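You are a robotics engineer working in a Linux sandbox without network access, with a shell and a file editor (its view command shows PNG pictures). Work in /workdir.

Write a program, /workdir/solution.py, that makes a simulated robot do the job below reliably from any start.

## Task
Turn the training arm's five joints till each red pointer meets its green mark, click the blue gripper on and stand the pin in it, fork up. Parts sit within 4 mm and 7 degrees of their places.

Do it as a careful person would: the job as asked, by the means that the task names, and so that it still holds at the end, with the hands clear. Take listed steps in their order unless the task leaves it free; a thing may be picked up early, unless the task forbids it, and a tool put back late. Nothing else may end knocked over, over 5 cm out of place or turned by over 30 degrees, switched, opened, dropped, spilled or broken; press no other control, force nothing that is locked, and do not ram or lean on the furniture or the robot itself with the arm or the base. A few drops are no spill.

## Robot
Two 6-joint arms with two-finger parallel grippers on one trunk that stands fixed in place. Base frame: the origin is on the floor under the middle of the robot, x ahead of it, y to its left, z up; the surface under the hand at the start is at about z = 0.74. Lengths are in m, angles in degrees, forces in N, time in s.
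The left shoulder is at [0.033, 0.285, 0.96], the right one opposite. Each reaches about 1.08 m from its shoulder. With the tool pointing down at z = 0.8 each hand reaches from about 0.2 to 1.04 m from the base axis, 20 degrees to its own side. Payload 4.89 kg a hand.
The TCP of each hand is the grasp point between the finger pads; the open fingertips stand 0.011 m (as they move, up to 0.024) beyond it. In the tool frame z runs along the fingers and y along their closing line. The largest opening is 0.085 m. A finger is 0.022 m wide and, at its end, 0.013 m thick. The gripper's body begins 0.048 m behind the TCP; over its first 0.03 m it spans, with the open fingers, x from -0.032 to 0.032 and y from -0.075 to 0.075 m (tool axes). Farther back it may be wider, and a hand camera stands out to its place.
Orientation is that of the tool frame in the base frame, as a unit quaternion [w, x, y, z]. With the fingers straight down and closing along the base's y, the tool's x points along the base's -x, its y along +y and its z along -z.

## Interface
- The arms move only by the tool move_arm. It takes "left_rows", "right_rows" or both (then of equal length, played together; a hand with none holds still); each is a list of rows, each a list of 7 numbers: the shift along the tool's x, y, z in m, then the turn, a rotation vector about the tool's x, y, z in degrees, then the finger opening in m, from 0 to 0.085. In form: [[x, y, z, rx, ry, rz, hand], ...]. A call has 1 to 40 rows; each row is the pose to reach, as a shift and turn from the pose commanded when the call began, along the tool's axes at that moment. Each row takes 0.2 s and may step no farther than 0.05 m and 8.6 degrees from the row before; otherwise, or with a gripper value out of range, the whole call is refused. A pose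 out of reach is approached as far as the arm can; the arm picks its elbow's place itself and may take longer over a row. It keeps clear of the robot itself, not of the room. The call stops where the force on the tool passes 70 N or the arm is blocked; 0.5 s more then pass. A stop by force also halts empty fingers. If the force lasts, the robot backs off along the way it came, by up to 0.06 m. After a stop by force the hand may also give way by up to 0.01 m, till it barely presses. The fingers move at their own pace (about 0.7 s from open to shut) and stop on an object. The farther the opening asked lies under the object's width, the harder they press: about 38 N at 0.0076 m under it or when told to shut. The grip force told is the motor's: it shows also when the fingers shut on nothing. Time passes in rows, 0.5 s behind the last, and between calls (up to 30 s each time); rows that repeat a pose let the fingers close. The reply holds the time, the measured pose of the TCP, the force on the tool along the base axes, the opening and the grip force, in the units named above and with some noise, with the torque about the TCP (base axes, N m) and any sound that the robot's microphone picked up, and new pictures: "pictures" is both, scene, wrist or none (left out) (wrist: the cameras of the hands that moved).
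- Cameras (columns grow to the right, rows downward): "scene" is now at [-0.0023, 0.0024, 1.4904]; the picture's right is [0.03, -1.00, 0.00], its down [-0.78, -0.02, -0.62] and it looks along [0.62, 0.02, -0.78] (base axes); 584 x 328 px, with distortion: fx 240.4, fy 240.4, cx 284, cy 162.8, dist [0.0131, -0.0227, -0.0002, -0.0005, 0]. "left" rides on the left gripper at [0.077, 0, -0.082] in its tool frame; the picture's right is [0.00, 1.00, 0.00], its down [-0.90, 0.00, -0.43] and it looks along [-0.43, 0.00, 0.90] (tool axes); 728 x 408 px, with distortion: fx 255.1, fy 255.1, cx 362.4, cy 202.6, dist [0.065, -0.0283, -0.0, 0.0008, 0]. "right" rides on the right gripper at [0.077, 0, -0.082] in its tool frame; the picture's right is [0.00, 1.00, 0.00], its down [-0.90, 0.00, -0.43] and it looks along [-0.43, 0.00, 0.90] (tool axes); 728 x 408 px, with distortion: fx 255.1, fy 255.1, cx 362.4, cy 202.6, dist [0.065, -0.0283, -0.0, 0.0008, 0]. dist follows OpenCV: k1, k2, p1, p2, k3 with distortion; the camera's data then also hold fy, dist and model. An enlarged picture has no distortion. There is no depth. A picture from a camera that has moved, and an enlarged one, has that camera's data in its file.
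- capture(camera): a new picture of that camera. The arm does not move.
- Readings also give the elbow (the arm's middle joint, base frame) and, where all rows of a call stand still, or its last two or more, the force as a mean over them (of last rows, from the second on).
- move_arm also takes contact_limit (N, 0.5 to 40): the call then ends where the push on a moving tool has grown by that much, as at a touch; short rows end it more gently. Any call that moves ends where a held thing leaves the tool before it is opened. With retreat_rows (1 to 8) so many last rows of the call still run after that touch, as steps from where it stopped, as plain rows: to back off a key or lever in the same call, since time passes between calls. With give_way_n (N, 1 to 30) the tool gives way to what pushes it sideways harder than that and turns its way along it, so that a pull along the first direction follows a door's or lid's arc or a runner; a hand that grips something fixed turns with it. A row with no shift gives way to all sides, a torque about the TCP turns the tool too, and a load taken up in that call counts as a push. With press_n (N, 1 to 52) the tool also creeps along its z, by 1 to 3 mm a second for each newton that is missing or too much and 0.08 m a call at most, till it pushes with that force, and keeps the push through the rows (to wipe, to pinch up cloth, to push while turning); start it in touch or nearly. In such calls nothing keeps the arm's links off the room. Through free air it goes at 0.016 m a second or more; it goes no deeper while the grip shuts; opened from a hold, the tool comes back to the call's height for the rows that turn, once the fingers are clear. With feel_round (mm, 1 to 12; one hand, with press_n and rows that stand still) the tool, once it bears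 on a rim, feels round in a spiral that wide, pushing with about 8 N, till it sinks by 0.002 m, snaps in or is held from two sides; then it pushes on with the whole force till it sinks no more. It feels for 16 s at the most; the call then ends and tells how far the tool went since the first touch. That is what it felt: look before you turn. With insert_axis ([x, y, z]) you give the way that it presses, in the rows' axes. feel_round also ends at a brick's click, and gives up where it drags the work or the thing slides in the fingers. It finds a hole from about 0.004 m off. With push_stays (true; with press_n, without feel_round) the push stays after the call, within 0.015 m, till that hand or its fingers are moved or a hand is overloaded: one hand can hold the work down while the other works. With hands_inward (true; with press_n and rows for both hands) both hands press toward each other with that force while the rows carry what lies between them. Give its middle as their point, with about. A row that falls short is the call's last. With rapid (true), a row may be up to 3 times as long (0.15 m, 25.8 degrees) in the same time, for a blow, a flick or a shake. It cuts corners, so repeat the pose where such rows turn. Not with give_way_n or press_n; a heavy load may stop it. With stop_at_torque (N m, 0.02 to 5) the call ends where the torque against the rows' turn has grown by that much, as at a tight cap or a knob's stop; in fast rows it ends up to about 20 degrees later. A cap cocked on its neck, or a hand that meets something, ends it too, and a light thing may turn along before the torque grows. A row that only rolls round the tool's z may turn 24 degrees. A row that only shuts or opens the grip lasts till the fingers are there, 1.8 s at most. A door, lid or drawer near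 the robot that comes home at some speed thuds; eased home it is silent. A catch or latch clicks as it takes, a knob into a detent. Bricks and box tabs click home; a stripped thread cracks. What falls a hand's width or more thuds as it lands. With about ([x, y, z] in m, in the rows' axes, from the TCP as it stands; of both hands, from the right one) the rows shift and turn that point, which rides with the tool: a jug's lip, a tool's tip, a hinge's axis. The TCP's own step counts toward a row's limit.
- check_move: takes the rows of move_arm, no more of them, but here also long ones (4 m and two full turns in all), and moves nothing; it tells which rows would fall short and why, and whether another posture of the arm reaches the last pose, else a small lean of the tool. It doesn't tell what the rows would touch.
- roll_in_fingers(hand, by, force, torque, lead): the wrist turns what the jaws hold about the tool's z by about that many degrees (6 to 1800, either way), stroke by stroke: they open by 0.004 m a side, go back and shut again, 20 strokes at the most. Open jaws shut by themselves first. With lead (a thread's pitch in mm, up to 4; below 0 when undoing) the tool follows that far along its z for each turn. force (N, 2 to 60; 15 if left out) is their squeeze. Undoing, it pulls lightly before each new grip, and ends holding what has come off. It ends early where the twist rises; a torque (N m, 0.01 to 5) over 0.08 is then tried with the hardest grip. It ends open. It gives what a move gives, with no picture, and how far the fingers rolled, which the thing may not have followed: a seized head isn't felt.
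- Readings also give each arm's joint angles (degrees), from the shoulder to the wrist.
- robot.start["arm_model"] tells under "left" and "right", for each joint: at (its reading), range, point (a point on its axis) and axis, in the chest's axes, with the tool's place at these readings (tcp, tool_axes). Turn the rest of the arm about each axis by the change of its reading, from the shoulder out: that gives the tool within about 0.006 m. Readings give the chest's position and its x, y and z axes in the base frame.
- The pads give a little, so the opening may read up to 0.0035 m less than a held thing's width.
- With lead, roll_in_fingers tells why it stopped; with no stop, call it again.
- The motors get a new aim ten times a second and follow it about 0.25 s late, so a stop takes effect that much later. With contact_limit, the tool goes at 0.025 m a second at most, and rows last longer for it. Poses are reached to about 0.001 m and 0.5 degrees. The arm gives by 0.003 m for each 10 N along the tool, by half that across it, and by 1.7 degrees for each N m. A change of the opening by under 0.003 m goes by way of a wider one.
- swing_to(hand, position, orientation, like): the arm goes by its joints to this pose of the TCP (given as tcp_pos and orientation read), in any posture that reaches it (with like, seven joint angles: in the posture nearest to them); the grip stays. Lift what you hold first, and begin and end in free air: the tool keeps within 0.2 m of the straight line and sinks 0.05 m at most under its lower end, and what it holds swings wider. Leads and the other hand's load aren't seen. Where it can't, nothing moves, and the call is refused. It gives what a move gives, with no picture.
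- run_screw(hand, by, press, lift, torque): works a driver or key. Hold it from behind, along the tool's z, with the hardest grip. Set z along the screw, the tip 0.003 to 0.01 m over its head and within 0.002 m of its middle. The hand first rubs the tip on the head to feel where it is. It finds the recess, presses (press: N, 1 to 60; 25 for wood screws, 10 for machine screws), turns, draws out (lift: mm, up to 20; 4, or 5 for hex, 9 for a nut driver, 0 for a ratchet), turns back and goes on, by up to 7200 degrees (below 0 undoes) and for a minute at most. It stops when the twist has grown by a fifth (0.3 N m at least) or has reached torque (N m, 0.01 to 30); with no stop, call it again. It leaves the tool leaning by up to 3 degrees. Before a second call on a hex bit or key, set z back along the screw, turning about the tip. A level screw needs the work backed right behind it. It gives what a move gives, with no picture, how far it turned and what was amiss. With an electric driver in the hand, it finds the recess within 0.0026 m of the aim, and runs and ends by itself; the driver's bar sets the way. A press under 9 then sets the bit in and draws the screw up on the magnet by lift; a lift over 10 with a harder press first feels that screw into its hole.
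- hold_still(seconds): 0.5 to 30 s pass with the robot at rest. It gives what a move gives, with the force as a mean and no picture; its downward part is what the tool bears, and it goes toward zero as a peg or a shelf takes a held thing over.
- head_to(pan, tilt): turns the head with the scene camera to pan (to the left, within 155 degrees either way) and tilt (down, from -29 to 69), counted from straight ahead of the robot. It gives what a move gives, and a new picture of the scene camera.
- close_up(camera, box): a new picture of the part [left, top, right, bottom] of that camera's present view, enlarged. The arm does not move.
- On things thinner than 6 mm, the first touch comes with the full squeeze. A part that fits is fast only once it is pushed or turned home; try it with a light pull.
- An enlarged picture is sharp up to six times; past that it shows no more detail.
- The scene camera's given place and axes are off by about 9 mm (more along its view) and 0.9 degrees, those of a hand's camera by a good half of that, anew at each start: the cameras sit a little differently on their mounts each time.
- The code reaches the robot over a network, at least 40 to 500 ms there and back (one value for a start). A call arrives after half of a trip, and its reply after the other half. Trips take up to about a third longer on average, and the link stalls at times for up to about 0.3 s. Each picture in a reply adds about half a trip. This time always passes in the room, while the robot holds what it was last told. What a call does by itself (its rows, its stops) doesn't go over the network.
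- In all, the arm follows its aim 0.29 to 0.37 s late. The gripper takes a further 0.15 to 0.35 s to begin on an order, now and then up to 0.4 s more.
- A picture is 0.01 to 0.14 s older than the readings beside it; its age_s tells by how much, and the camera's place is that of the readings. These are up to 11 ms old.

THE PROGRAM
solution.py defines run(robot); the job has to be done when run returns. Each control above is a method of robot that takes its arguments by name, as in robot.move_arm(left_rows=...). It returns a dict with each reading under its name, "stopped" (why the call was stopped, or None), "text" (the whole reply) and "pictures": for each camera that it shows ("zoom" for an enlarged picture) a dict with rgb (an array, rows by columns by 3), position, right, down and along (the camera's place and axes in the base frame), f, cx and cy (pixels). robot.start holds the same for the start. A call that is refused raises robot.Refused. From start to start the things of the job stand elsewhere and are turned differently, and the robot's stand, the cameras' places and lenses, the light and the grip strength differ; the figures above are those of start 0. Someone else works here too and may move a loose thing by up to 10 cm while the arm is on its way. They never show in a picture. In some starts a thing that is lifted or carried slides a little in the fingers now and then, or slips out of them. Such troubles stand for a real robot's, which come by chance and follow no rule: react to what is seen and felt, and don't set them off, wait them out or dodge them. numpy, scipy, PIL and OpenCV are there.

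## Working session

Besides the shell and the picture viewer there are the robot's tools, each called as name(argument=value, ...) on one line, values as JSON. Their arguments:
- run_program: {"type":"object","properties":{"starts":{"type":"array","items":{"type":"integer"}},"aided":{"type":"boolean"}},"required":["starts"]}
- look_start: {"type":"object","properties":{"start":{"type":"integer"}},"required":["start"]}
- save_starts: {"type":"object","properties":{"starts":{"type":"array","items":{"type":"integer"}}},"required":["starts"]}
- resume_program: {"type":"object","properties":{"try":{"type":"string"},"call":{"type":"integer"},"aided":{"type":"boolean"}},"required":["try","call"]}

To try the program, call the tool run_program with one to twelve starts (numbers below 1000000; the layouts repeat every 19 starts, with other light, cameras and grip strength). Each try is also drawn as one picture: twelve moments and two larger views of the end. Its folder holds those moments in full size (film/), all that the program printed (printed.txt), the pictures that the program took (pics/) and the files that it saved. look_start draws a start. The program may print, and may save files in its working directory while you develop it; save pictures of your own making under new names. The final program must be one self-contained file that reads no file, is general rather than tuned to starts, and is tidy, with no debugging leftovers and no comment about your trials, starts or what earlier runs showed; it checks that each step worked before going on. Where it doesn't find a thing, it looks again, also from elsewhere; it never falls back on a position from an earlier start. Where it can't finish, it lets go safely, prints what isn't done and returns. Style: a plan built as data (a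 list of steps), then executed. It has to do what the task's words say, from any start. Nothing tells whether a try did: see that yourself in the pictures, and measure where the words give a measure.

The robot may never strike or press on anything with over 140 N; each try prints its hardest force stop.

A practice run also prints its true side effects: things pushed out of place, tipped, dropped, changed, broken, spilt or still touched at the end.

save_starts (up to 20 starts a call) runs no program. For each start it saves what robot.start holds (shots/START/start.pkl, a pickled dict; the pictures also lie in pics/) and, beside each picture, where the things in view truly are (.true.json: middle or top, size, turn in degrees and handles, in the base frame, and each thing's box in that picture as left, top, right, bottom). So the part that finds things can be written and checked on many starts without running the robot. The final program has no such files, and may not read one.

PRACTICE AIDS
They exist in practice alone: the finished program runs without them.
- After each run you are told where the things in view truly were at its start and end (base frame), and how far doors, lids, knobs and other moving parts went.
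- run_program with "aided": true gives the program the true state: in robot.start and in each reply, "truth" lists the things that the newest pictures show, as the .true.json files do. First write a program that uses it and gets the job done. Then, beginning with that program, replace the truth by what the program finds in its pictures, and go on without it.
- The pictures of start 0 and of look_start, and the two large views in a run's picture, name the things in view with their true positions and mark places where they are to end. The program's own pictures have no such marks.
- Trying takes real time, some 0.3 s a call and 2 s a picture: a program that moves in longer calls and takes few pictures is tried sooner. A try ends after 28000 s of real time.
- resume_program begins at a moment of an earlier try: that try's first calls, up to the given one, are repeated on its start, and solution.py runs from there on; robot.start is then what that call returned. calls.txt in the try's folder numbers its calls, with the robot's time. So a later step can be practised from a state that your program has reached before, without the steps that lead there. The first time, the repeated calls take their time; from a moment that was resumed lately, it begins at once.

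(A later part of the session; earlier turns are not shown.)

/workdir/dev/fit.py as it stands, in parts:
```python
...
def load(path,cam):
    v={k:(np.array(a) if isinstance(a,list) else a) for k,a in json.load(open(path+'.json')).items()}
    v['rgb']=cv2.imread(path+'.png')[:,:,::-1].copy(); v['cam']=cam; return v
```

```bash
cd /workdir; cat src/b_vision.py; cat src/c_hand.py; cat dev/e6.py
```

```text
# ---------------------------------------------------------------- fitting shapes to pictures

def _strokes(start, end, size, step):
    """Points along a straight edge, short of its corners, and their direction."""
    start, end = np.array(start, float), np.array(end, float)
    count = max(2, int(norm((end - start) * size) / step))
    margin = min(0.15, 1 / count)
    return start + np.outer(np.linspace(margin, 1 - margin, count), end - start), np.tile(end - start, (count, 1))


def edge_points(solid, eye, step):
    """The edges of a solid that face the eye: points and tangents in its unit coordinates."""
    eye = moved(inv(solid.map), eye)
    size = norm(solid.map[:3, :3], axis=0)
    found = [(np.zeros((0, 3)), np.zeros((0, 3)))]
    if solid.round:
        if "side" in solid.edges and norm(eye[:2]) > 1.05:
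            for sign in (-1, 1):
                a = np.arctan2(eye[1], eye[0]) + sign * np.arccos(1 / norm(eye[:2]))
                found.append(_strokes([np.cos(a), np.sin(a), -1], [np.cos(a), np.sin(a), 1], size, step))
        a = np.linspace(0, 2 * np.pi, max(12, int(2 * np.pi * size[0] / step)), endpoint=False)
        ring = np.c_[np.cos(a), np.sin(a), 0 * a]
        wall = ring @ eye > 1
        for name, end in (("top", 1), ("foot", -1)):
            face = eye[2] * end > 1
            seen = (wall | face) & (name in solid.edges) | (wall ^ face) & ("outline" in solid.edges)
            found.append((ring[seen] + end * Z, np.cross(Z, ring[seen])))
    else:
        for axis, u, v in product(range(3), (-1, 1), (-1, 1)):
            middle = np.roll([0.0, u, v], axis)
            faces = np.sum(middle * eye > 1)
            name = ("foot", "side", "top")[int(middle[2]) + 1]
            if faces and name in solid.edges or faces == 1 and "outline" in solid.edges:
                found.append(_strokes(middle - np.eye(3)[axis], middle + np.eye(3)[axis], size, step))
    return np.vstack([f[0] for f in found]), np.vstack([f[1] for f in found])


def hidden(points, eye, solids, owners=-1):
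    """Which points lie behind a solid other than their owner."""
    behind = np.zeros(len(points), bool)
    length = norm(points - eye, axis=1)
    for index, solid in enumerate(solids):
        unit = inv(solid.map)
        origin, rays = moved(unit, eye), (points - eye) @ unit[:3, :3].T + 1e-12
        first, second = (-1 - origin) / rays, (1 - origin) / rays
        enter, leave = np.minimum(first, second), np.maximum(first, second)
        if solid.round:
            a, b = (rays[:, :2] ** 2).sum(1), rays[:, :2] @ origin[:2]
            root = np.sqrt(np.maximum(b * b - a * (origin[:2] @ origin[:2] - 1), 0))
            enter[:, :2], leave[:, :2] = ((-b - root) / a)[:, None], ((-b + root) / a)[:, None]
        enter, leave = enter.max(1), leave.min(1)
        behind |= (enter < leave) & (leave > 0) & (enter < 1 - 0.0004 / length) & (owners != index)
    return behind


def camera_pose(picture):
    pose = shift(picture["position"])
    pose[:3, :3] = Rotation.from_matrix(
        np.column_stack([picture[axis] for axis in ("right", "down", "along")])).as_matrix()
    return pose


Edges = namedtuple("Edges", "owner unit pixel normal scale")


class View:
    """An enlarged picture. `mount` corrects its camera's given pose; `cover` are solids in the way."""

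    def __init__(self, picture, mount, cover=()):
        self.rgb = np.ascontiguousarray(picture["rgb"])
        self.focal, self.centre = picture["f"], np.array([picture["cx"], picture["cy"]]) - 0.5
        self.given, self.cover = camera_pose(picture), list(cover)
        self.pose = self.given @ pose_of(mount)
        self.tones = np.sqrt(self.rgb.astype(np.float32) * 255)
        self.soft = cv2.GaussianBlur(self.tones, (0, 0), 0.9)
        self.flows = {}

    def pixels(self, points):
        local = (points - self.pose[:3, 3]) @ self.pose[:3, :3]
        return local[..., :2] / np.maximum(local[..., 2:], 1e-3) * self.focal + self.centre

    def scale(self, points):
        """Pixels per metre at the points."""
        return self.focal / np.maximum((points - self.pose[:3, 3]) @ self.pose[:3, 2], 1e-3)

    def on_level(self, pixels, height):
        """Where the rays through the pixels meet a level plane."""
        flat = (np.asarray(pixels, float) - self.centre) / self.focal
        rays = flat @ self.pose[:3, :2].T + self.pose[:3, 2]
        return self.pose[:3, 3] + rays * (height - self.pose[2, 3]) / np.minimum(rays[..., 2:], -1e-3)

    def inside(self, pixels):
        return ((pixels > 4) & (pixels < np.array(self.rgb.shape[1::-1]) - 5)).all(-1)

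    def edges(self, solids, step):
        """The solids' edges as they would show in this picture."""
        eye = self.pose[:3, 3]
        found = [edge_points(solid, eye, step) for solid in solids]
        owner = np.concatenate([np.full(len(f[0]), k) for k, f in enumerate(found)])
        unit, tangent = np.vstack([f[0] for f in found]), np.vstack([f[1] for f in found])
        points = on_solids(solids, owner, unit)
        pixel = self.pixels(points)
        along = self.pixels(on_solids(solids, owner, unit + 0.01 * tangent)) - pixel
        normal = along[:, ::-1] * (-1, 1) / (norm(along, axis=1, keepdims=True) + 1e-12)
        seen = self.inside(pixel) & ~hidden(points, eye, solids + self.cover, owner)
        return Edges(owner[seen], unit[seen], pixel[seen], normal[seen], self.scale(points)[seen])

    def nearest(self, edges, reach):
        """For each edge point, the offset in pixels to the likeliest edge in the picture, and its weight."""
        reach = np.maximum(reach * edges.scale, 2.0)[:, None]
        steps = np.arange(-np.ceil(reach.max()) - 2, np.ceil(reach.max()) + 3)
        across = edges.pixel[:, None] + steps[:, None] * edges.normal[:, None]
        along = (edges.normal[:, ::-1] * (1, -1))[:, None]
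        profile = sum(sampled(self.soft, across + k * along) for k in (-2, 0, 2)) / 3
        slope = norm(profile[:, 2:] - profile[:, :-2], axis=2)
        before, at, after = slope[:, :-2], slope[:, 1:-1], slope[:, 2:]
        offset = steps[2:-2] + 0.5 * (before - after) / np.minimum(before - 2 * at + after, -1e-6)
        peak = (at >= before) & (at > after) & (at > 6) & (np.abs(offset) < reach)
        merit = np.where(peak, np.sqrt(at) * np.exp(-(steps[2:-2] / reach) ** 2), 0)
        best = np.arange(len(merit)), merit.argmax(1)
        return np.where(peak, offset, 0)[best], np.where(peak, np.minimum(at / 25, 1), 0)[best]

    def flow(self, blur):
        """The direction of the picture's edges as a doubled angle, of length 1 where they are clear."""
        if blur not in self.flows:
            soft = cv2.GaussianBlur(self.tones, (0, 0), 0.8 * blur + 0.5)
            gx, gy = (cv2.Sobel(soft, -1, *order) * blur / 4 for order in ((1, 0), (0, 1)))
            xx, yy, xy = (gx * gx).sum(2), (gy * gy).sum(2), (gx * gy).sum(2)
            self.flows[blur] = np.dstack([xx - yy, 2 * xy]) / (xx + yy + 15 ** 2)[..., None]
        return self.flows[blur]

    def best_slide(self, edges, span, grain):
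        """The slide in pixels, within span, that lays the edges best on the picture's, and its score."""
        if len(edges.pixel) < 10:
            return np.zeros(2), 0.0
        scale = np.median(edges.scale)
        blur = max(1, int(grain * scale))
        steps = np.arange(-int(span * scale / blur), int(span * scale / blur) + 1) * float(blur)
        slides = np.stack(np.meshgrid(steps, steps), -1).reshape(-1, 2)
        some = np.linspace(0, len(edges.pixel) - 1, min(len(edges.pixel), 250)).astype(int)
        nx, ny = edges.normal[some].T
        flow = sampled(self.flow(blur), edges.pixel[some, None] + slides, cv2.BORDER_CONSTANT)
        scores = np.einsum("psk,kp->s", flow, np.array([nx * nx - ny * ny, 2 * nx * ny])) / len(some)
        return slides[scores.argmax()], float(scores.max())


def sampled(image, pixels, border=cv2.BORDER_REPLICATE):
    return cv2.remap(image, pixels.astype(np.float32), None, cv2.INTER_LINEAR, borderMode=border)


def on_solids(solids, owner, unit):
    maps = np.array([solid.map for solid in solids])[owner]
    return np.einsum("nij,nj->ni", maps[:, :3, :3], unit) + maps[:, :3, 3]


FINE = (0.003, 0.002, 0.0015, 0.001, 0.0007)


def fit(model, spread, views, spans=(), reaches=FINE, step=0.002):
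    """The changes, of about the given spread, with which model(changes) matches the views best.

    The model returns solids and may move the views' cameras. Each of the spans first
    slides the whole outline by up to that far; the reaches then bound the search per point.
    """
    spread = np.array(spread, float)
    free = np.flatnonzero(spread)
    changes = np.zeros(len(spread))
    for span, reach in [(span, 0.003) for span in spans] + [(0, reach) for reach in reaches]:
        solids = model(changes)
        matches = []
        for view in views:
            edges = view.edges(solids, step)
            if len(edges.pixel):
                if span:
                    edges = edges._replace(pixel=edges.pixel + view.best_slide(edges, span, span / 20)[0])
                offset, weight = view.nearest(edges, reach)
                matches.append((view, edges, edges.pixel + offset[:, None] * edges.normal, weight))
        if not matches:
            break

        def misses(trial):
            shapes = model(trial)
            return np.concatenate([
                ((view.pixels(on_solids(shapes, e.owner, e.unit)) - target) * e.normal).sum(1) / e.scale
                for view, e, target, _ in matches])

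        miss, strength = misses(changes), np.concatenate([match[3] for match in matches])
        slopes = np.column_stack([misses(changes + nudge) - miss for nudge in np.diag(spread / 1000)[free]]) * 1000
        prior, move = changes[free] / spread[free], np.zeros(len(free))
        for _ in range(6):
            weight = strength / (1 + ((miss + slopes @ move) / (span / 2 or reach / 3)) ** 2) ** 2 / MM ** 2
            move = -np.linalg.solve(slopes.T @ (slopes * weight[:, None]) + np.eye(len(free)),
                                    slopes.T @ (weight * miss) + prior)
        changes[free] += move * spread[free]
    model(changes)
    return changes


def support(solids, views, others=(), step=0.0015):
    """The share of the solids' visible edges that the pictures bear out; None if they hardly show."""
    hits = []
    for view in views:
        edges = view.edges(solids + unlined(others), step)
        if len(edges.pixel):
            offset, weight = view.nearest(edges, 0.001)
            hits += list((weight > 0) & (np.abs(offset) < np.maximum(0.0005 * edges.scale, 0.8)))
    return float(np.mean(hits)) if len(hits) >= 20 else None


def unlined(solids):
    """The solids as mere cover, with no edges to match."""
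    return [solid._replace(edges=[]) for solid in solids]


# ---------------------------------------------------------------- the robot

class Camera:
    """One of the robot's cameras, with the correction of its mount found so far."""

    def __init__(self, robot, name):
        self.robot, self.name = robot, name
        self.lens = robot.start["pictures"][name]
        self.mount = np.zeros(6)

    def enlarged(self, given, points, margin, cover=()):
        """A View of the points and a margin in metres round them, from the camera's given pose."""
        local = moved(inv(given @ pose_of(self.mount)), np.reshape(points, (-1, 3)))
        depth = np.maximum(local[:, 2:], 0.03)
        focal, size = self.lens["f"], np.array(self.lens["rgb"].shape[1::-1])
        pixels = local[:, :2] / depth * focal + (self.lens["cx"], self.lens["cy"])
        low, high = (pixels - margin * focal / depth).min(0), (pixels + margin * focal / depth).max(0)
        extent = size * np.clip(((high - low) / size).max(), 1 / 6, 1)
        corner = np.clip((low + high - extent) / 2, 0, size - extent)
        reply = self.robot.close_up(camera=self.name, box=[int(v) for v in np.r_[corner, corner + extent]])
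        return View(reply["pictures"]["zoom"], self.mount, cover)


class Head(Camera):
    def __init__(self, robot):
        super().__init__(robot, "scene")
        self.given = camera_pose(self.lens)

    def face(self, pan, tilt):
        self.given = camera_pose(self.robot.head_to(pan=pan, tilt=tilt)["pictures"]["scene"])

    def view(self, points, margin):
        return self.enlarged(self.given, points, margin)


class Hand(Camera):
    """An arm with its gripper and camera."""

    WIDE = 0.085
    REAL_JOINTS = [0, 1, 3, 4, 5, 6]
    LINK_RADIUS = 0.07

    def __init__(self, robot, name):
        super().__init__(robot, name)
        model = robot.start["arm_model"][name]
        chest = shift(robot.start["chest position"])
        chest[:3, :3] = np.transpose(robot.start["chest axes"])
        self.rest, self.range, self.points, self.axes = (
            np.array(model[key], float)[self.REAL_JOINTS] for key in ("at", "range", "point", "axis"))
        self.points, self.axes = moved(chest, self.points), self.axes @ chest[:3, :3].T
        self.tool = shift(model["tcp"])
        self.tool[:3, :3] = Rotation.from_matrix(np.transpose(model["tool_axes"])).as_matrix()
        self.tool = chest @ self.tool
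        self.sounds = []
        self.note(robot.start)
        self.aim, self.opening = self.pose, self.WIDE
        self.eye = inv(self.pose) @ camera_pose(self.lens)
        self.home = shift((0.36, np.sign(self.points[0, 1]) * 0.55, 1.17)) @ DOWN
        self.base = None   # the training arm's base plate, as this arm's own readings place it
        self.load = None   # (part, its pose in the tool's frame)

    def note(self, reply):
        w, x, y, z = reply[self.name + "_orientation"]
        self.pose = shift(reply[self.name + "_tcp_pos"])
        self.pose[:3, :3] = Rotation.from_quat([x, y, z, w]).as_matrix()
        self.joints = np.array(reply[self.name + "_joint angles"], float)[self.REAL_JOINTS]
        self.force = np.array(reply[self.name + "_contact_force"], float)
        self.width = reply[self.name + "_width"]
        for text in reply["text"].splitlines():
            if text.startswith("heard:"):
                self.sounds += text[6:].replace(",", " ").split()

    # kinematics

    def forward(self, joints):
        """The tool's pose, and a point on each joint's axis with that axis."""
        pose, points, axes = np.eye(4), [], []
        for point, axis, angle in zip(self.points, self.axes, joints - self.rest):
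            points.append(pose[:3, :3] @ point + pose[:3, 3])
            axes.append(pose[:3, :3] @ axis)
            about = turn(axis, angle)
            about[:3, 3] = point - about[:3, :3] @ point
            pose = pose @ about
        return pose @ self.tool, np.array(points), np.array(axes)

    def solve(self, goal, near=None):
        """Joint angles that reach the goal with room to spare, or None."""
        joints = (self.rest if near is None else near).copy()
        for _ in range(25):
            tool, points, axes = self.forward(joints)
            miss = np.r_[goal[:3, 3] - tool[:3, 3], 0.3 * cv2.Rodrigues(goal[:3, :3] @ tool[:3, :3].T)[0].ravel()]
            if norm(miss) < 1e-4:
                spare = (joints > self.range[:, 0] + 6) & (joints < self.range[:, 1] - 6)
                return joints if spare.all() and 12 < joints[2] < 145 and 25 < joints[4] < 155 else None
            slopes = np.vstack([np.cross(axes, tool[:3, 3] - points).T, 0.3 * axes.T])
            step = np.degrees(np.linalg.solve(slopes.T @ slopes + 1e-4 * np.eye(6), slopes.T @ miss))
            joints = np.clip(joints + step * min(1, 25 / np.abs(step).max()), *self.range.T)
        return None

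    def room(self, joints, solids, obstacles, floor):
        """The least gap between the arm, with these solids on its tool, and the obstacles or the floor."""
        tool, points, _ = self.forward(joints)
        local = moved(inv(tool), obstacles)
        gaps = []
        for solid in solids + HAND_BODY:
            half = norm(solid.map[:3, :3], axis=0)
            offsets = np.abs((local - solid.map[:3, 3]) @ (solid.map[:3, :3] / half)) - half
            gaps.append(np.sqrt((np.maximum(offsets, 0) ** 2).sum(1).min()))
            gaps.append((tool @ solid.map)[2] @ np.r_[-np.sign((tool @ solid.map)[2, :3]), 1] - floor)
        for a, b in zip(points[2:], points[3:]):
            share = np.clip((obstacles - a) @ (b - a) / ((b - a) @ (b - a)), 0, 1)
            gaps.append(min(norm(obstacles - a - share[:, None] * (b - a), axis=1).min(),
                            b[2] - floor) - self.LINK_RADIUS)
        return min(gaps)

    def sweep(self, start, end, step, degrees):
        """Joint angles along the even way between two sets, easing in and out, without the first."""
        tools = [self.forward(start + (end - start) * k / 4)[0] for k in range(5)]
        length, angle = 4 * np.max([apart(a, b) for a, b in zip(tools, tools[1:])], axis=0)
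        count = int(np.ceil(1.3 * max(length / step, angle / degrees))) + 1
        shares = np.arange(1, count + 1) / count
        shares = shares - 0.25 * np.sin(2 * np.pi * shares) / (2 * np.pi)
        return [start + (end - start) * share for share in shares]

    # motion

    def rows(self, poses):
        return [[*map(float, vector_of(inv(self.aim) @ pose)), float(self.opening)] for pose in poses]

    def allowed(self, poses):
        """Whether the robot itself finds the poses, taken in turn from here, within reach."""
        some = [poses[int(k)] for k in np.linspace(0, len(poses) - 1, min(len(poses), 30))]
        try:
            return "short" not in self.robot.check_move(**{self.name + "_rows": self.rows(some)})["text"]
        except self.robot.Refused:
            return False

    def follow(self, poses, **options):
        """Play the poses; False if the move was stopped or fell short."""
        for first in range(0, len(poses), 40):
            some = poses[first:first + 40]
            reply = self.robot.move_arm(**{self.name + "_rows": self.rows(some)}, **options)
            self.note(reply)
            if reply["stopped"] or apart(self.pose, some[-1])[0] > 0.012:
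                self.aim = self.pose
                return False
            self.aim = some[-1]
        return True

    def glide(self, goal, step=0.015, **options):
        """Go straight to the goal, keeping the offset by which the arm now follows its aim."""
        return self.follow(line(self.aim, self.aim @ inv(self.pose) @ goal, step), **options)

    def settle(self, goal, within=0.0004):
        """Bring the measured pose onto a goal in free air."""
        for _ in range(4):
            distance, angle = apart(self.pose, goal)
            if distance < within and angle < 0.25:
                break
            self.follow(line(self.aim, self.aim @ inv(self.pose) @ goal))
            self.follow([self.aim])

    def set_fingers(self, opening):
        self.opening = float(np.clip(opening, 0, self.WIDE))
        self.follow([self.aim])

    def pause(self):
        self.note(self.robot.hold_still(seconds=0.5))

    # looking

    def viewpoint(self, target, distance, bearing, slant):
        """The tool's pose with its camera looking at the target along a bearing, slant degrees off plumb."""
        own_slant = np.degrees(np.arccos(self.eye[2, 2]))
        tool = turn(Z, bearing) @ turn(Y, own_slant - slant) @ DOWN
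        eye = tool @ self.eye
        return shift(target - distance * eye[:3, 2] - eye[:3, 3]) @ tool

    def bearing(self, target):
        return np.degrees(np.arctan2(*(target - self.points[0])[1::-1]))

    def view(self, points, margin):
        self.pause()
        return self.enlarged(self.pose @ self.eye, points, margin, placed(finger_solids(self.width), self.pose))


import pickle
def run(robot):
    H=[Hand(robot,n) for n in('left','right')]; head=Head(robot)
    for h in H:
        up=h.pose.copy(); up[2,3]=1.12
        h.follow(line(h.aim,up,0.04)+line(up,h.home,0.04)); print(h.pose[:3,3],h.joints)
    head.face(0,50)
    pics={}
    pics['all']=robot.close_up(camera='scene',box=[0,0,584,328])['pictures']['zoom']
    v=head.view([[0.25,0.4,0.74],[0.25,-0.5,0.74],[1.05,0,0.74],[0.9,0,1.0]],0.0)
    t={k['name']:k for k in robot.capture(camera='scene')['truth']}
    p=np.array(t['training arm turret']['pivot'])
    z=head.view([p,p+[0.05,0.2,0.1],p+[0,0.1,0.2]],0.1)
    pk=lambda v:dict(rgb=v.rgb,f=v.focal,cx=v.centre[0]+.5,cy=v.centre[1]+.5,position=v.given[:3,3],right=v.given[:3,0],down=v.given[:3,1],along=v.given[:3,2])
    pics['table']=pk(v); pics['arm']=pk(z); pics['truth']=t
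    pickle.dump(pics,open('survey.pkl','wb'))
    if abs(p[0]-0.655)<0.01:
        h=H[1]
        r=robot.check_move(right_rows=h.rows([shift((0.5,-0.2,1.0))@DOWN])); print({k:v for k,v in r.items() if k!='truth'})
        for x in(0.2,0.25,0.3,0.35,0.4):
          for lean in(0,20,40):
            P=shift((x,-0.25,0.9))@turn(Y,-lean)@DOWN
            print(x,lean,h.solve(P),robot.check_move(right_rows=h.rows(line(h.aim,P,0.1,20)))['text'][:200])
```

```bash
cd /workdir; ls runs/010_start0 runs/010_start0/pics; cat runs/010_start0/printed.txt; cat dev/mont.py; python3 dev/mont.py /tmp/m.png 2 runs/010_start0/pics/*.png; cat runs/010_start0/calls.txt
```

```text
runs/010_start0:
calls.txt
film
film.png
pics
printed.txt
solution.py

runs/010_start0/pics:
000_left.json
000_left.png
000_right.json
000_right.png
000_scene.json
000_scene.png
004_scene.json
004_scene.png
005_zoom.json
005_zoom.png
006_zoom.json
006_zoom.png
007_scene.json
007_scene.png
[0.3589 0.5503 1.1715] [-47.9 -26.3 105.6  79.3  89.9 -47.9]
[ 0.3608 -0.5491  1.1679] [-47.6 -26.3 106.2  80.   89.7 -47.6]
Traceback (most recent call last):
  File "solution.py", line 607, in run
    p=np.array(t['training arm turret']['pivot'])
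               ~^^^^^^^^^^^^^^^^^^^^^^^
KeyError: 'training arm turret'
import sys,cv2,numpy as np
def mont(out,files,cols,rot=False,scale=1.0):
    ims=[cv2.imread(f) for f in files]
    if rot: ims=[cv2.rotate(i,cv2.ROTATE_180) for i in ims]
    H=max(i.shape[0] for i in ims);W=max(i.shape[1] for i in ims)
    ims=[cv2.copyMakeBorder(i,0,H-i.shape[0],0,W-i.shape[1],cv2.BORDER_CONSTANT) for i in ims]
    for i,f in zip(ims,files): cv2.putText(i,'/'.join(f.split('/')[-3::2])[:-4],(3,14),0,0.5,(0,255,255),1)
    while len(ims)%cols: ims.append(np.zeros_like(ims[0]))
    m=np.vstack([np.hstack(ims[i:i+cols]) for i in range(0,len(ims),cols)])
    if scale!=1: m=cv2.resize(m,None,fx=scale,fy=scale,interpolation=cv2.INTER_AREA if scale<1 else cv2.INTER_CUBIC)
    cv2.imwrite(out,m)
if __name__=='__main__':
    a=sys.argv[1:]; rot='-r' in a; a=[x for x in a if x!='-r']
    sc=[float(x[2:]) for x in a if x.startswith('-s')]; a=[x for x in a if not x.startswith('-s')]
    mont(a[0],a[2:],int(a[1]),rot,sc[0] if sc else 1)
1 3.5 s move_arm
2 6.8 s move_arm
3 7.9 s head_to
4 8.1 s close_up
5 8.3 s close_up
6 8.5 s capture
```

View /tmp/m.png

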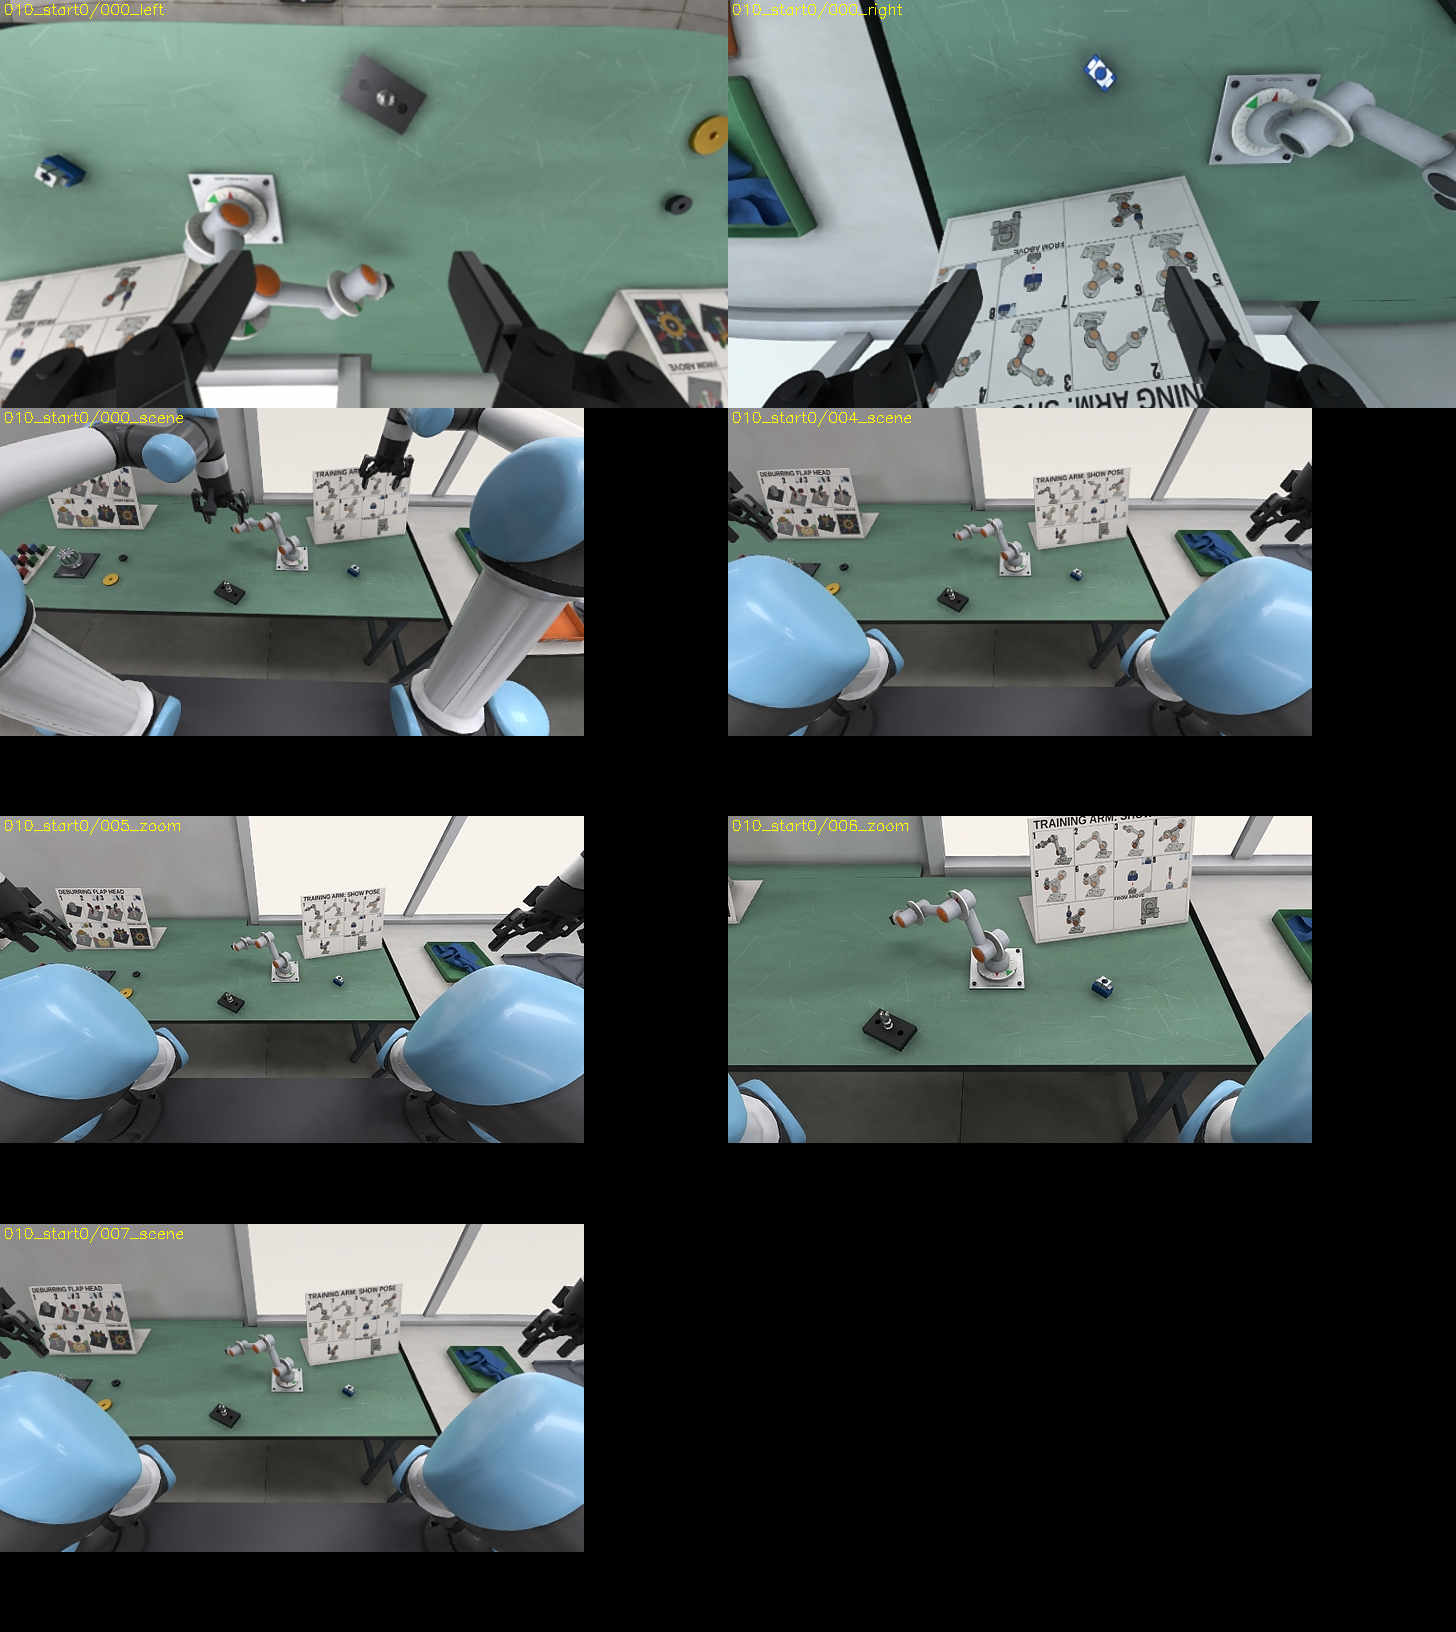

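```bash
cd /workdir; python3 - <<'E'
import json
t=json.load(open('shots/0/pics/000_scene.true.json'))
for k in (t if isinstance(t,list) else t.items()): print(k)
E
cat runs/010_start0/pics/006_zoom.json; python3 dev/mont.py /tmp/m.png 3 runs/010_start{1,2,3,4,5,6,7,8,10}/pics/006_zoom.png; cat dev/e4.py dev/e5.py
```

```text
('time_s', 0.0)
('things', [{'name': 'sample clevis pin', 'centre': [0.475, 0.222, 0.778], 'size': [0.018, 0.018, 0.068], 'yaw': -94.0, 'tilt': 0, 'foot_top_z': [0.744, 0.812], 'box': [224, 173, 232, 185]}, {'name': 'blue gripper', 'centre': [0.587, -0.254, 0.759], 'size': [0.042, 0.025, 0.038], 'yaw': -133.0, 'tilt': 0, 'foot_top_z': [0.74, 0.777], 'box': [347, 156, 360, 169]}, {'name': 'training arm forearm', 'centre': [0.677, 0.128, 0.908], 'handles': [[0.678, 0.126, 0.909]], 'moves': 'turns', 'axis': [-0.71, 0.71, 0.0], 'pivot': [0.641, 0.089, 0.939], 'now': -60.0, 'shut_open': [-60.0, 0.0], 'box': [244, 108, 273, 125]}, {'name': 'training arm wrist', 'centre': [0.69, 0.196, 0.875], 'handles': [[0.698, 0.203, 0.869]], 'moves': 'turns', 'axis': [-0.71, 0.71, 0.0], 'pivot': [0.686, 0.191, 0.879], 'now': 120.0, 'shut_open': [120.0, 0.0], 'box': [233, 115, 247, 127]}, {'name': 'training arm upper link', 'centre': [0.647, 0.041, 0.888], 'handles': [[0.648, 0.04, 0.887]], 'moves': 'turns', 'axis': [-0.71, 0.71, 0.0], 'pivot': [0.627, 0.019, 0.835], 'now': 60.0, 'shut_open': [60.0, 0.0], 'box': [264, 104, 293, 148]}, {'name': 'training arm flange', 'centre': [0.717, 0.222, 0.854], 'handles': [[0.717, 0.222, 0.853]], 'moves': 'turns', 'axis': [0.61, 0.61, -0.5], 'pivot': [0.708, 0.213, 0.861], 'now': 90.0, 'shut_open': [90.0, 0.0]}, {'name': 'black pin block', 'centre': [0.475, 0.222, 0.749], 'size': [0.1, 0.06, 0.018], 'yaw': -118.0, 'tilt': 0, 'foot_top_z':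 [0.74, 0.758], 'box': [213, 172, 246, 197]}, {'name': 'leaflet', 'centre': [0.872, -0.298, 0.873], 'size': [0.42, 0.193, 0.265], 'yaw': -79.0, 'tilt': 0, 'foot_top_z': [0.74, 1.005], 'box': [306, 55, 412, 137]}, {'name': 'training arm turret', 'centre': [0.654, -0.009, 0.807], 'handles': [[0.655, -0.01, 0.835]], 'moves': 'turns', 'axis': [0.0, 0.0, 1.0], 'pivot': [0.655, -0.01, 0.762], 'now': -45.0, 'shut_open': [-45.0, 0.0], 'box': [285, 128, 300, 155]}])
{"position": [-0.0008, 0.0, 1.4922], "right": [0.0005, -1.0, 0.0], "down": [-0.7671, -0.0004, -0.6415], "along": [0.6415, 0.0003, -0.7671], "f": 414.7, "cx": 263.4, "cy": 164.0, "age_s": 0.041}def T(R=None,p=(0,0,0)):
    M=np.eye(4); M[:3,3]=p
    if R is not None: M[:3,:3]=R
    return M
rz=lambda d:rot([0,0,1],d)
rx=lambda d:rot([1,0,0],d)
def frames(base,q):
    B=T(None,base); F1=B@T(rz(q[0]+180),(0,0,0.0955)); F2=F1@T(rx(q[1]-30),(0.04,0,0))
    E=F2@T(None,(0,0,0.12)); F3=E@T(rx(q[2]+150),(0.04,0,0)); W=F3@T(None,(0,0,0.12)); F4=W@T(rx(q[3]-120),(0.04,0,0)); F5=F4@T(rz(q[4]))
    return F1,F2,F3,F4,F5
NAMES=['turret','upper link','forearm','wrist','flange']
def truth(robot):
    r=robot.capture(camera='scene'); t={k['name']:k for k in r['truth']}
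    print('TRUE',[t.get('training arm '+n,{}).get('now') for n in NAMES]); return t
def show(r,h,tag=''):
    snd=[l for l in r['text'].split('\n') if 'sound' in l or 'heard' in l]
    print(tag,r[h+'_tcp_pos'],'F',r[h+'_contact_force'],'M',r[h+'_moment'],r[h+'_width'],r[h+'_grip_force'],snd,r['stopped'] or '')
def settle(b,h,p,R):
    for i in range(2):
        q,Q=b.meas(h); b.p[h],b.R[h]=q,Q
        b.play(h,[(p,R)])
    b.p[h],b.R[h]=p,R
def stroke(b,h,base,q,j,to,link,point,tool_at_start,width,opening,n):
    F=frames(base,q)[link]; p=(F@np.r_[point,1])[:3]; R=tool_at_start
    G=np.linalg.inv(F)@T(R,p)
    b.go(h,p-R[:,2]*0.08,R,opening); b.go(h,p,R,contact_limit=10); show(b.last,h,'in')
    settle(b,h,p,R); show(b.last,h,'settled')
    b.play(h,[(p,R)],width-0.008); show(b.last,h,'grip')
    for a in np.linspace(q[j],to,n+1)[1:]:
        q[j]=a; M=frames(base,q)[link]@G
        b.go(h,M[:3,3],M[:3,:3],deg=3); show(b.last,h,f'{a:.0f}')
    truth(b.r)
    b.play(h,[(b.p[h],b.R[h])],opening); show(b.last,h,'open')
    b.go(h,b.p[h]-b.R[h][:,2]*0.08)
    truth(b.r)
def run(robot):
    b=Bot(robot); h='right'
    base=np.array([0.6557,-0.0098,0.7393]); q=[-45,60,-60,120,90]
    b.go('left',[0.4,0.45,1.1])
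    stroke(b,h,base,q,0,0,1,(-0.002,0,0.125),rz(-45)@rx(15)@DOWN,0.044,0.065,9)
    stroke(b,h,base,q,1,0,1,(-0.002,0,0.125),rx(-15)@DOWN,0.044,0.065,12)
    stroke(b,h,base,q,2,0,2,(0,0.005,0.062),rx(30)@rz(-90)@DOWN,0.024,0.04,12)
    stroke(b,h,base,q,3,60,3,(0,0.008,0.053),rx(-30)@rz(-90)@DOWN,0.033,0.05,6)
    stroke(b,h,base,q,3,0,3,(0,0.004,0.062),rx(-30)@rz(-90)@DOWN,0.033,0.05,6)
    stroke(b,h,base,q,4,0,4,(0,0,0.067),DOWN,0.02,0.04,9)
    pickle.dump((b.p,b.R),open('state.pkl','wb'))
def T(R=None,p=(0,0,0)):
    M=np.eye(4); M[:3,3]=p
    if R is not None: M[:3,:3]=R
    return M
rz=lambda d:rot([0,0,1],d)
rx=lambda d:rot([1,0,0],d)
def frames(base,q):
    B=T(None,base); F1=B@T(rz(q[0]+180),(0,0,0.0955)); F2=F1@T(rx(q[1]-30),(0.04,0,0))
    E=F2@T(None,(0,0,0.12)); F3=E@T(rx(q[2]+150),(0.04,0,0)); W=F3@T(None,(0,0,0.12)); F4=W@T(rx(q[3]-120),(0.04,0,0)); F5=F4@T(rz(q[4]))
    return F1,F2,F3,F4,F5
NAMES=['turret','upper link','forearm','wrist','flange']
def truth(robot):
    r=robot.capture(camera='scene'); t={k['name']:k for k in r['truth']}
    print('TRUE',[t.get('training arm '+n,{}).get('now') for n in NAMES]); return t
def show(r,h,tag=''):
    snd=[l for l in r['text'].split('\n') if 'sound' in l or 'heard' in l]
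    print(tag,r[h+'_tcp_pos'],'F',r[h+'_contact_force'],'M',r[h+'_moment'],r[h+'_width'],r[h+'_grip_force'],snd,r['stopped'] or '')
def settle(b,h,p,R):
    for i in range(2):
        q,Q=b.meas(h); b.p[h],b.R[h]=q,Q
        b.play(h,[(p,R)])
    b.p[h],b.R[h]=p,R

def run(robot):
    b=Bot(robot); h='right'; b.w[h]=0.015
    p=b.p[h].copy(); R=b.R[h]
    for k in list(np.arange(0.5,7.1,0.5))+list(np.arange(6,-4,-1)):
        b.play(h,[(p-[0,0,k*0.001],R)]*5); show(b.last,h,k)
        if k==int(k): t=truth(robot); print(t['blue gripper']['foot_top_z'])[ WARN:0@0.111] global loadsave.cpp:275 findDecoder imread_('runs/010_start8/pics/006_zoom.png'): can't open/read file: check file path/integrity
Traceback (most recent call last):
  File "/workdir/dev/mont.py", line 15, in <module>
    mont(a[0],a[2:],int(a[1]),rot,sc[0] if sc else 1)
    ~~~~^^^^^^^^^^^^^^^^^^^^^^^^^^^^^^^^^^^^^^^^^^^^^
  File "/workdir/dev/mont.py", line 5, in mont
    H=max(i.shape[0] for i in ims);W=max(i.shape[1] for i in ims)
  File "/workdir/dev/mont.py", line 5, in <genexpr>
    H=max(i.shape[0] for i in ims);W=max(i.shape[1] for i in ims)
          ^^^^^^^
AttributeError: 'NoneType' object has no attribute 'shape'
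```

View /tmp/m.png

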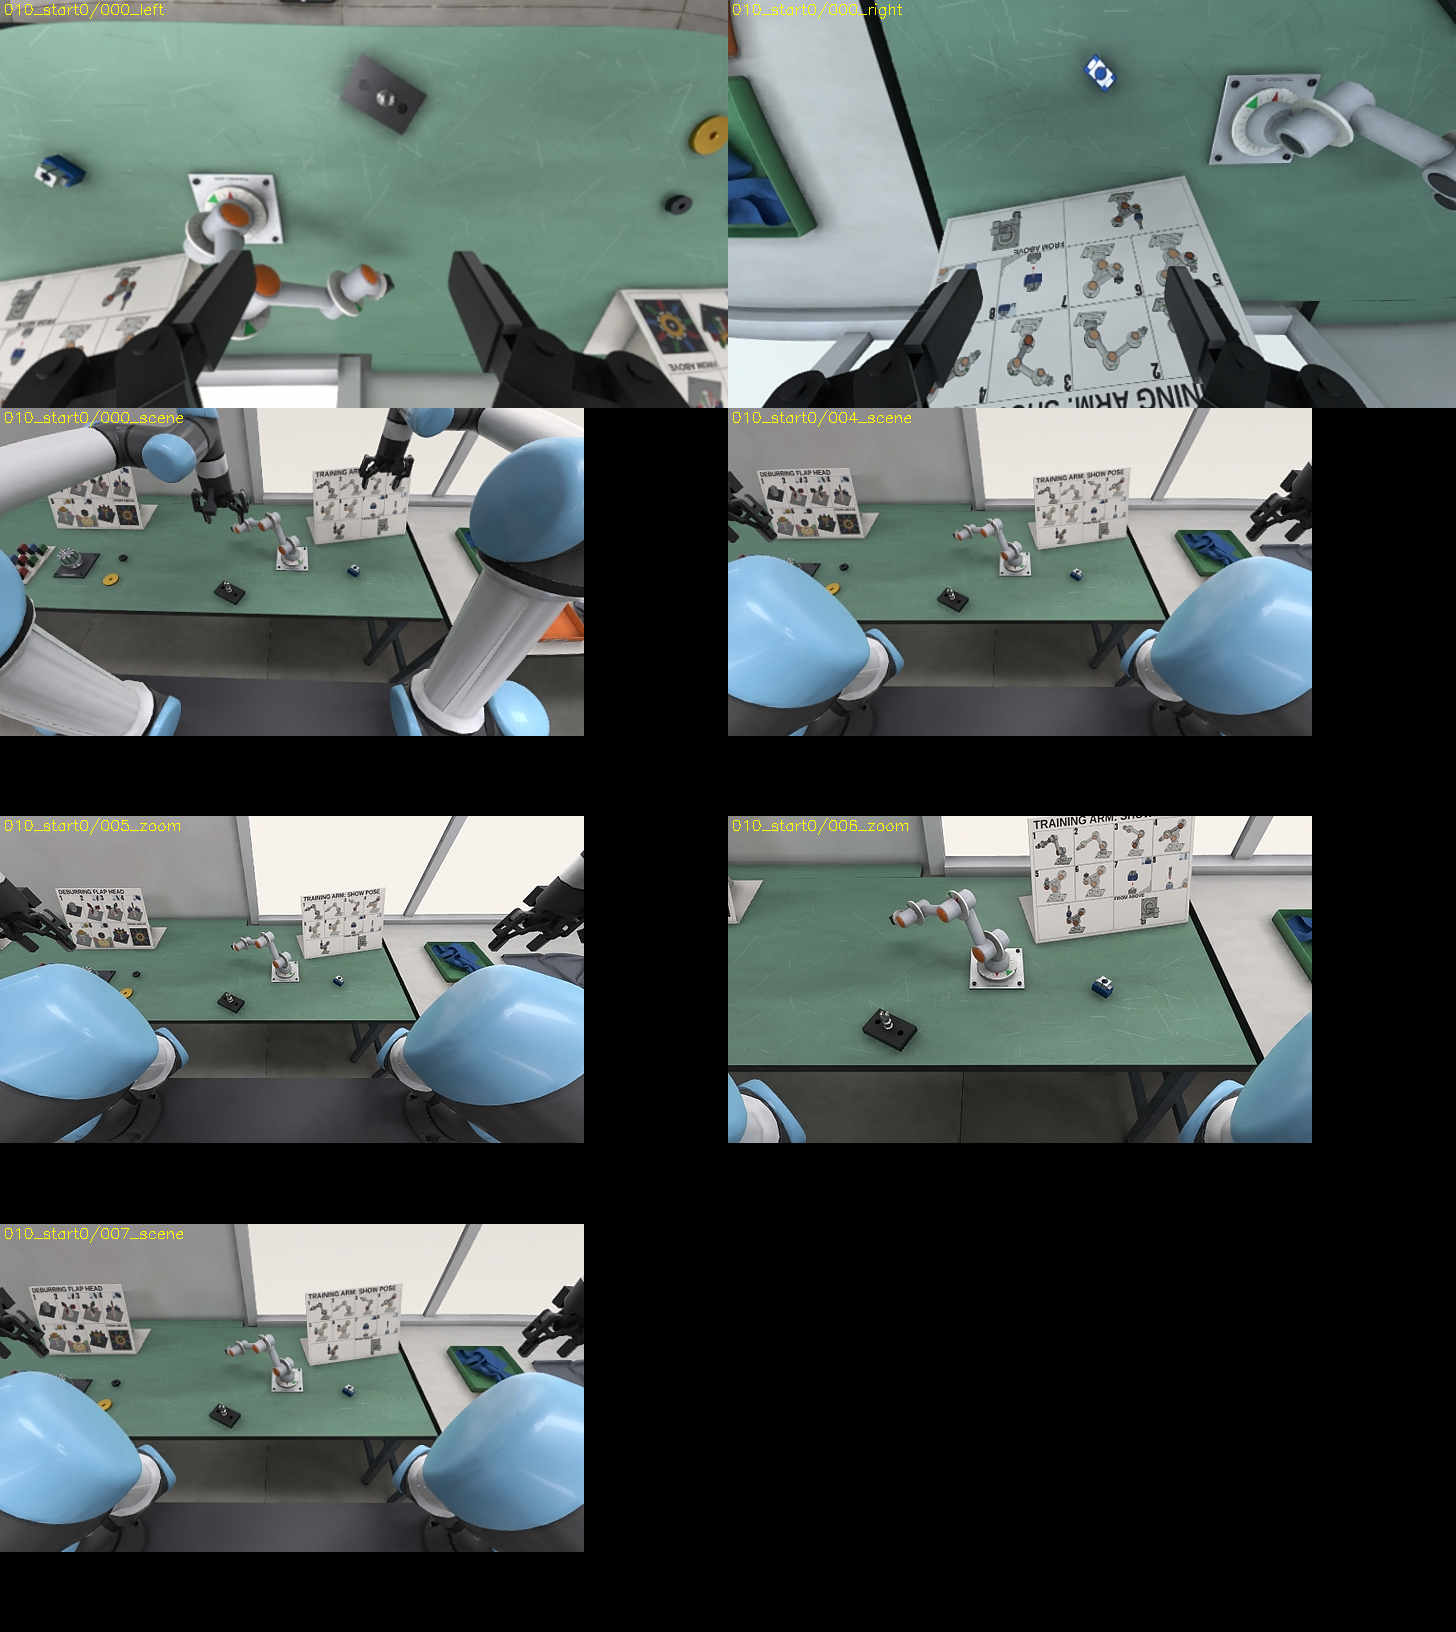

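```bash
cd /workdir; for s in 1 2 3 4 5 6 7 8 10; do echo $s $(ls runs/010_start$s/pics | grep png | tr '\n' ' '); tail -1 runs/010_start$s/printed.txt; done; python3 dev/mont.py /tmp/m2.png 3 $(ls runs/010_start{1,2,3,4,5,6,7,8,10}/pics/006_zoom.png 2>/dev/null)
```

```text
1 000_left.png 000_right.png 000_scene.png 004_scene.png 005_zoom.png 006_zoom.png 007_scene.png
KeyError: 'training arm turret'
2 000_left.png 000_right.png 000_scene.png 004_scene.png 005_zoom.png 006_zoom.png 007_scene.png
KeyError: 'training arm turret'
3 000_left.png 000_right.png 000_scene.png 004_scene.png 005_zoom.png 006_zoom.png 007_scene.png
KeyError: 'training arm turret'
4 000_left.png 000_right.png 000_scene.png 004_scene.png 005_zoom.png 006_zoom.png 007_scene.png
KeyError: 'training arm turret'
5 000_left.png 000_right.png 000_scene.png 004_scene.png 005_zoom.png 006_zoom.png 007_scene.png
KeyError: 'training arm turret'
6 000_left.png 000_right.png 000_scene.png 004_scene.png 005_zoom.png 006_zoom.png 007_scene.png
KeyError: 'training arm turret'
7 000_left.png 000_right.png 000_scene.png 004_scene.png 005_zoom.png 006_zoom.png 007_scene.png
KeyError: 'training arm turret'
8 000_left.png 000_right.png 000_scene.png 003_scene.png 004_zoom.png 005_zoom.png 006_scene.png
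KeyError: 'training arm turret'
10 000_left.png 000_right.png 000_scene.png 004_scene.png 005_zoom.png 006_zoom.png 007_scene.png
KeyError: 'training arm turret'
```

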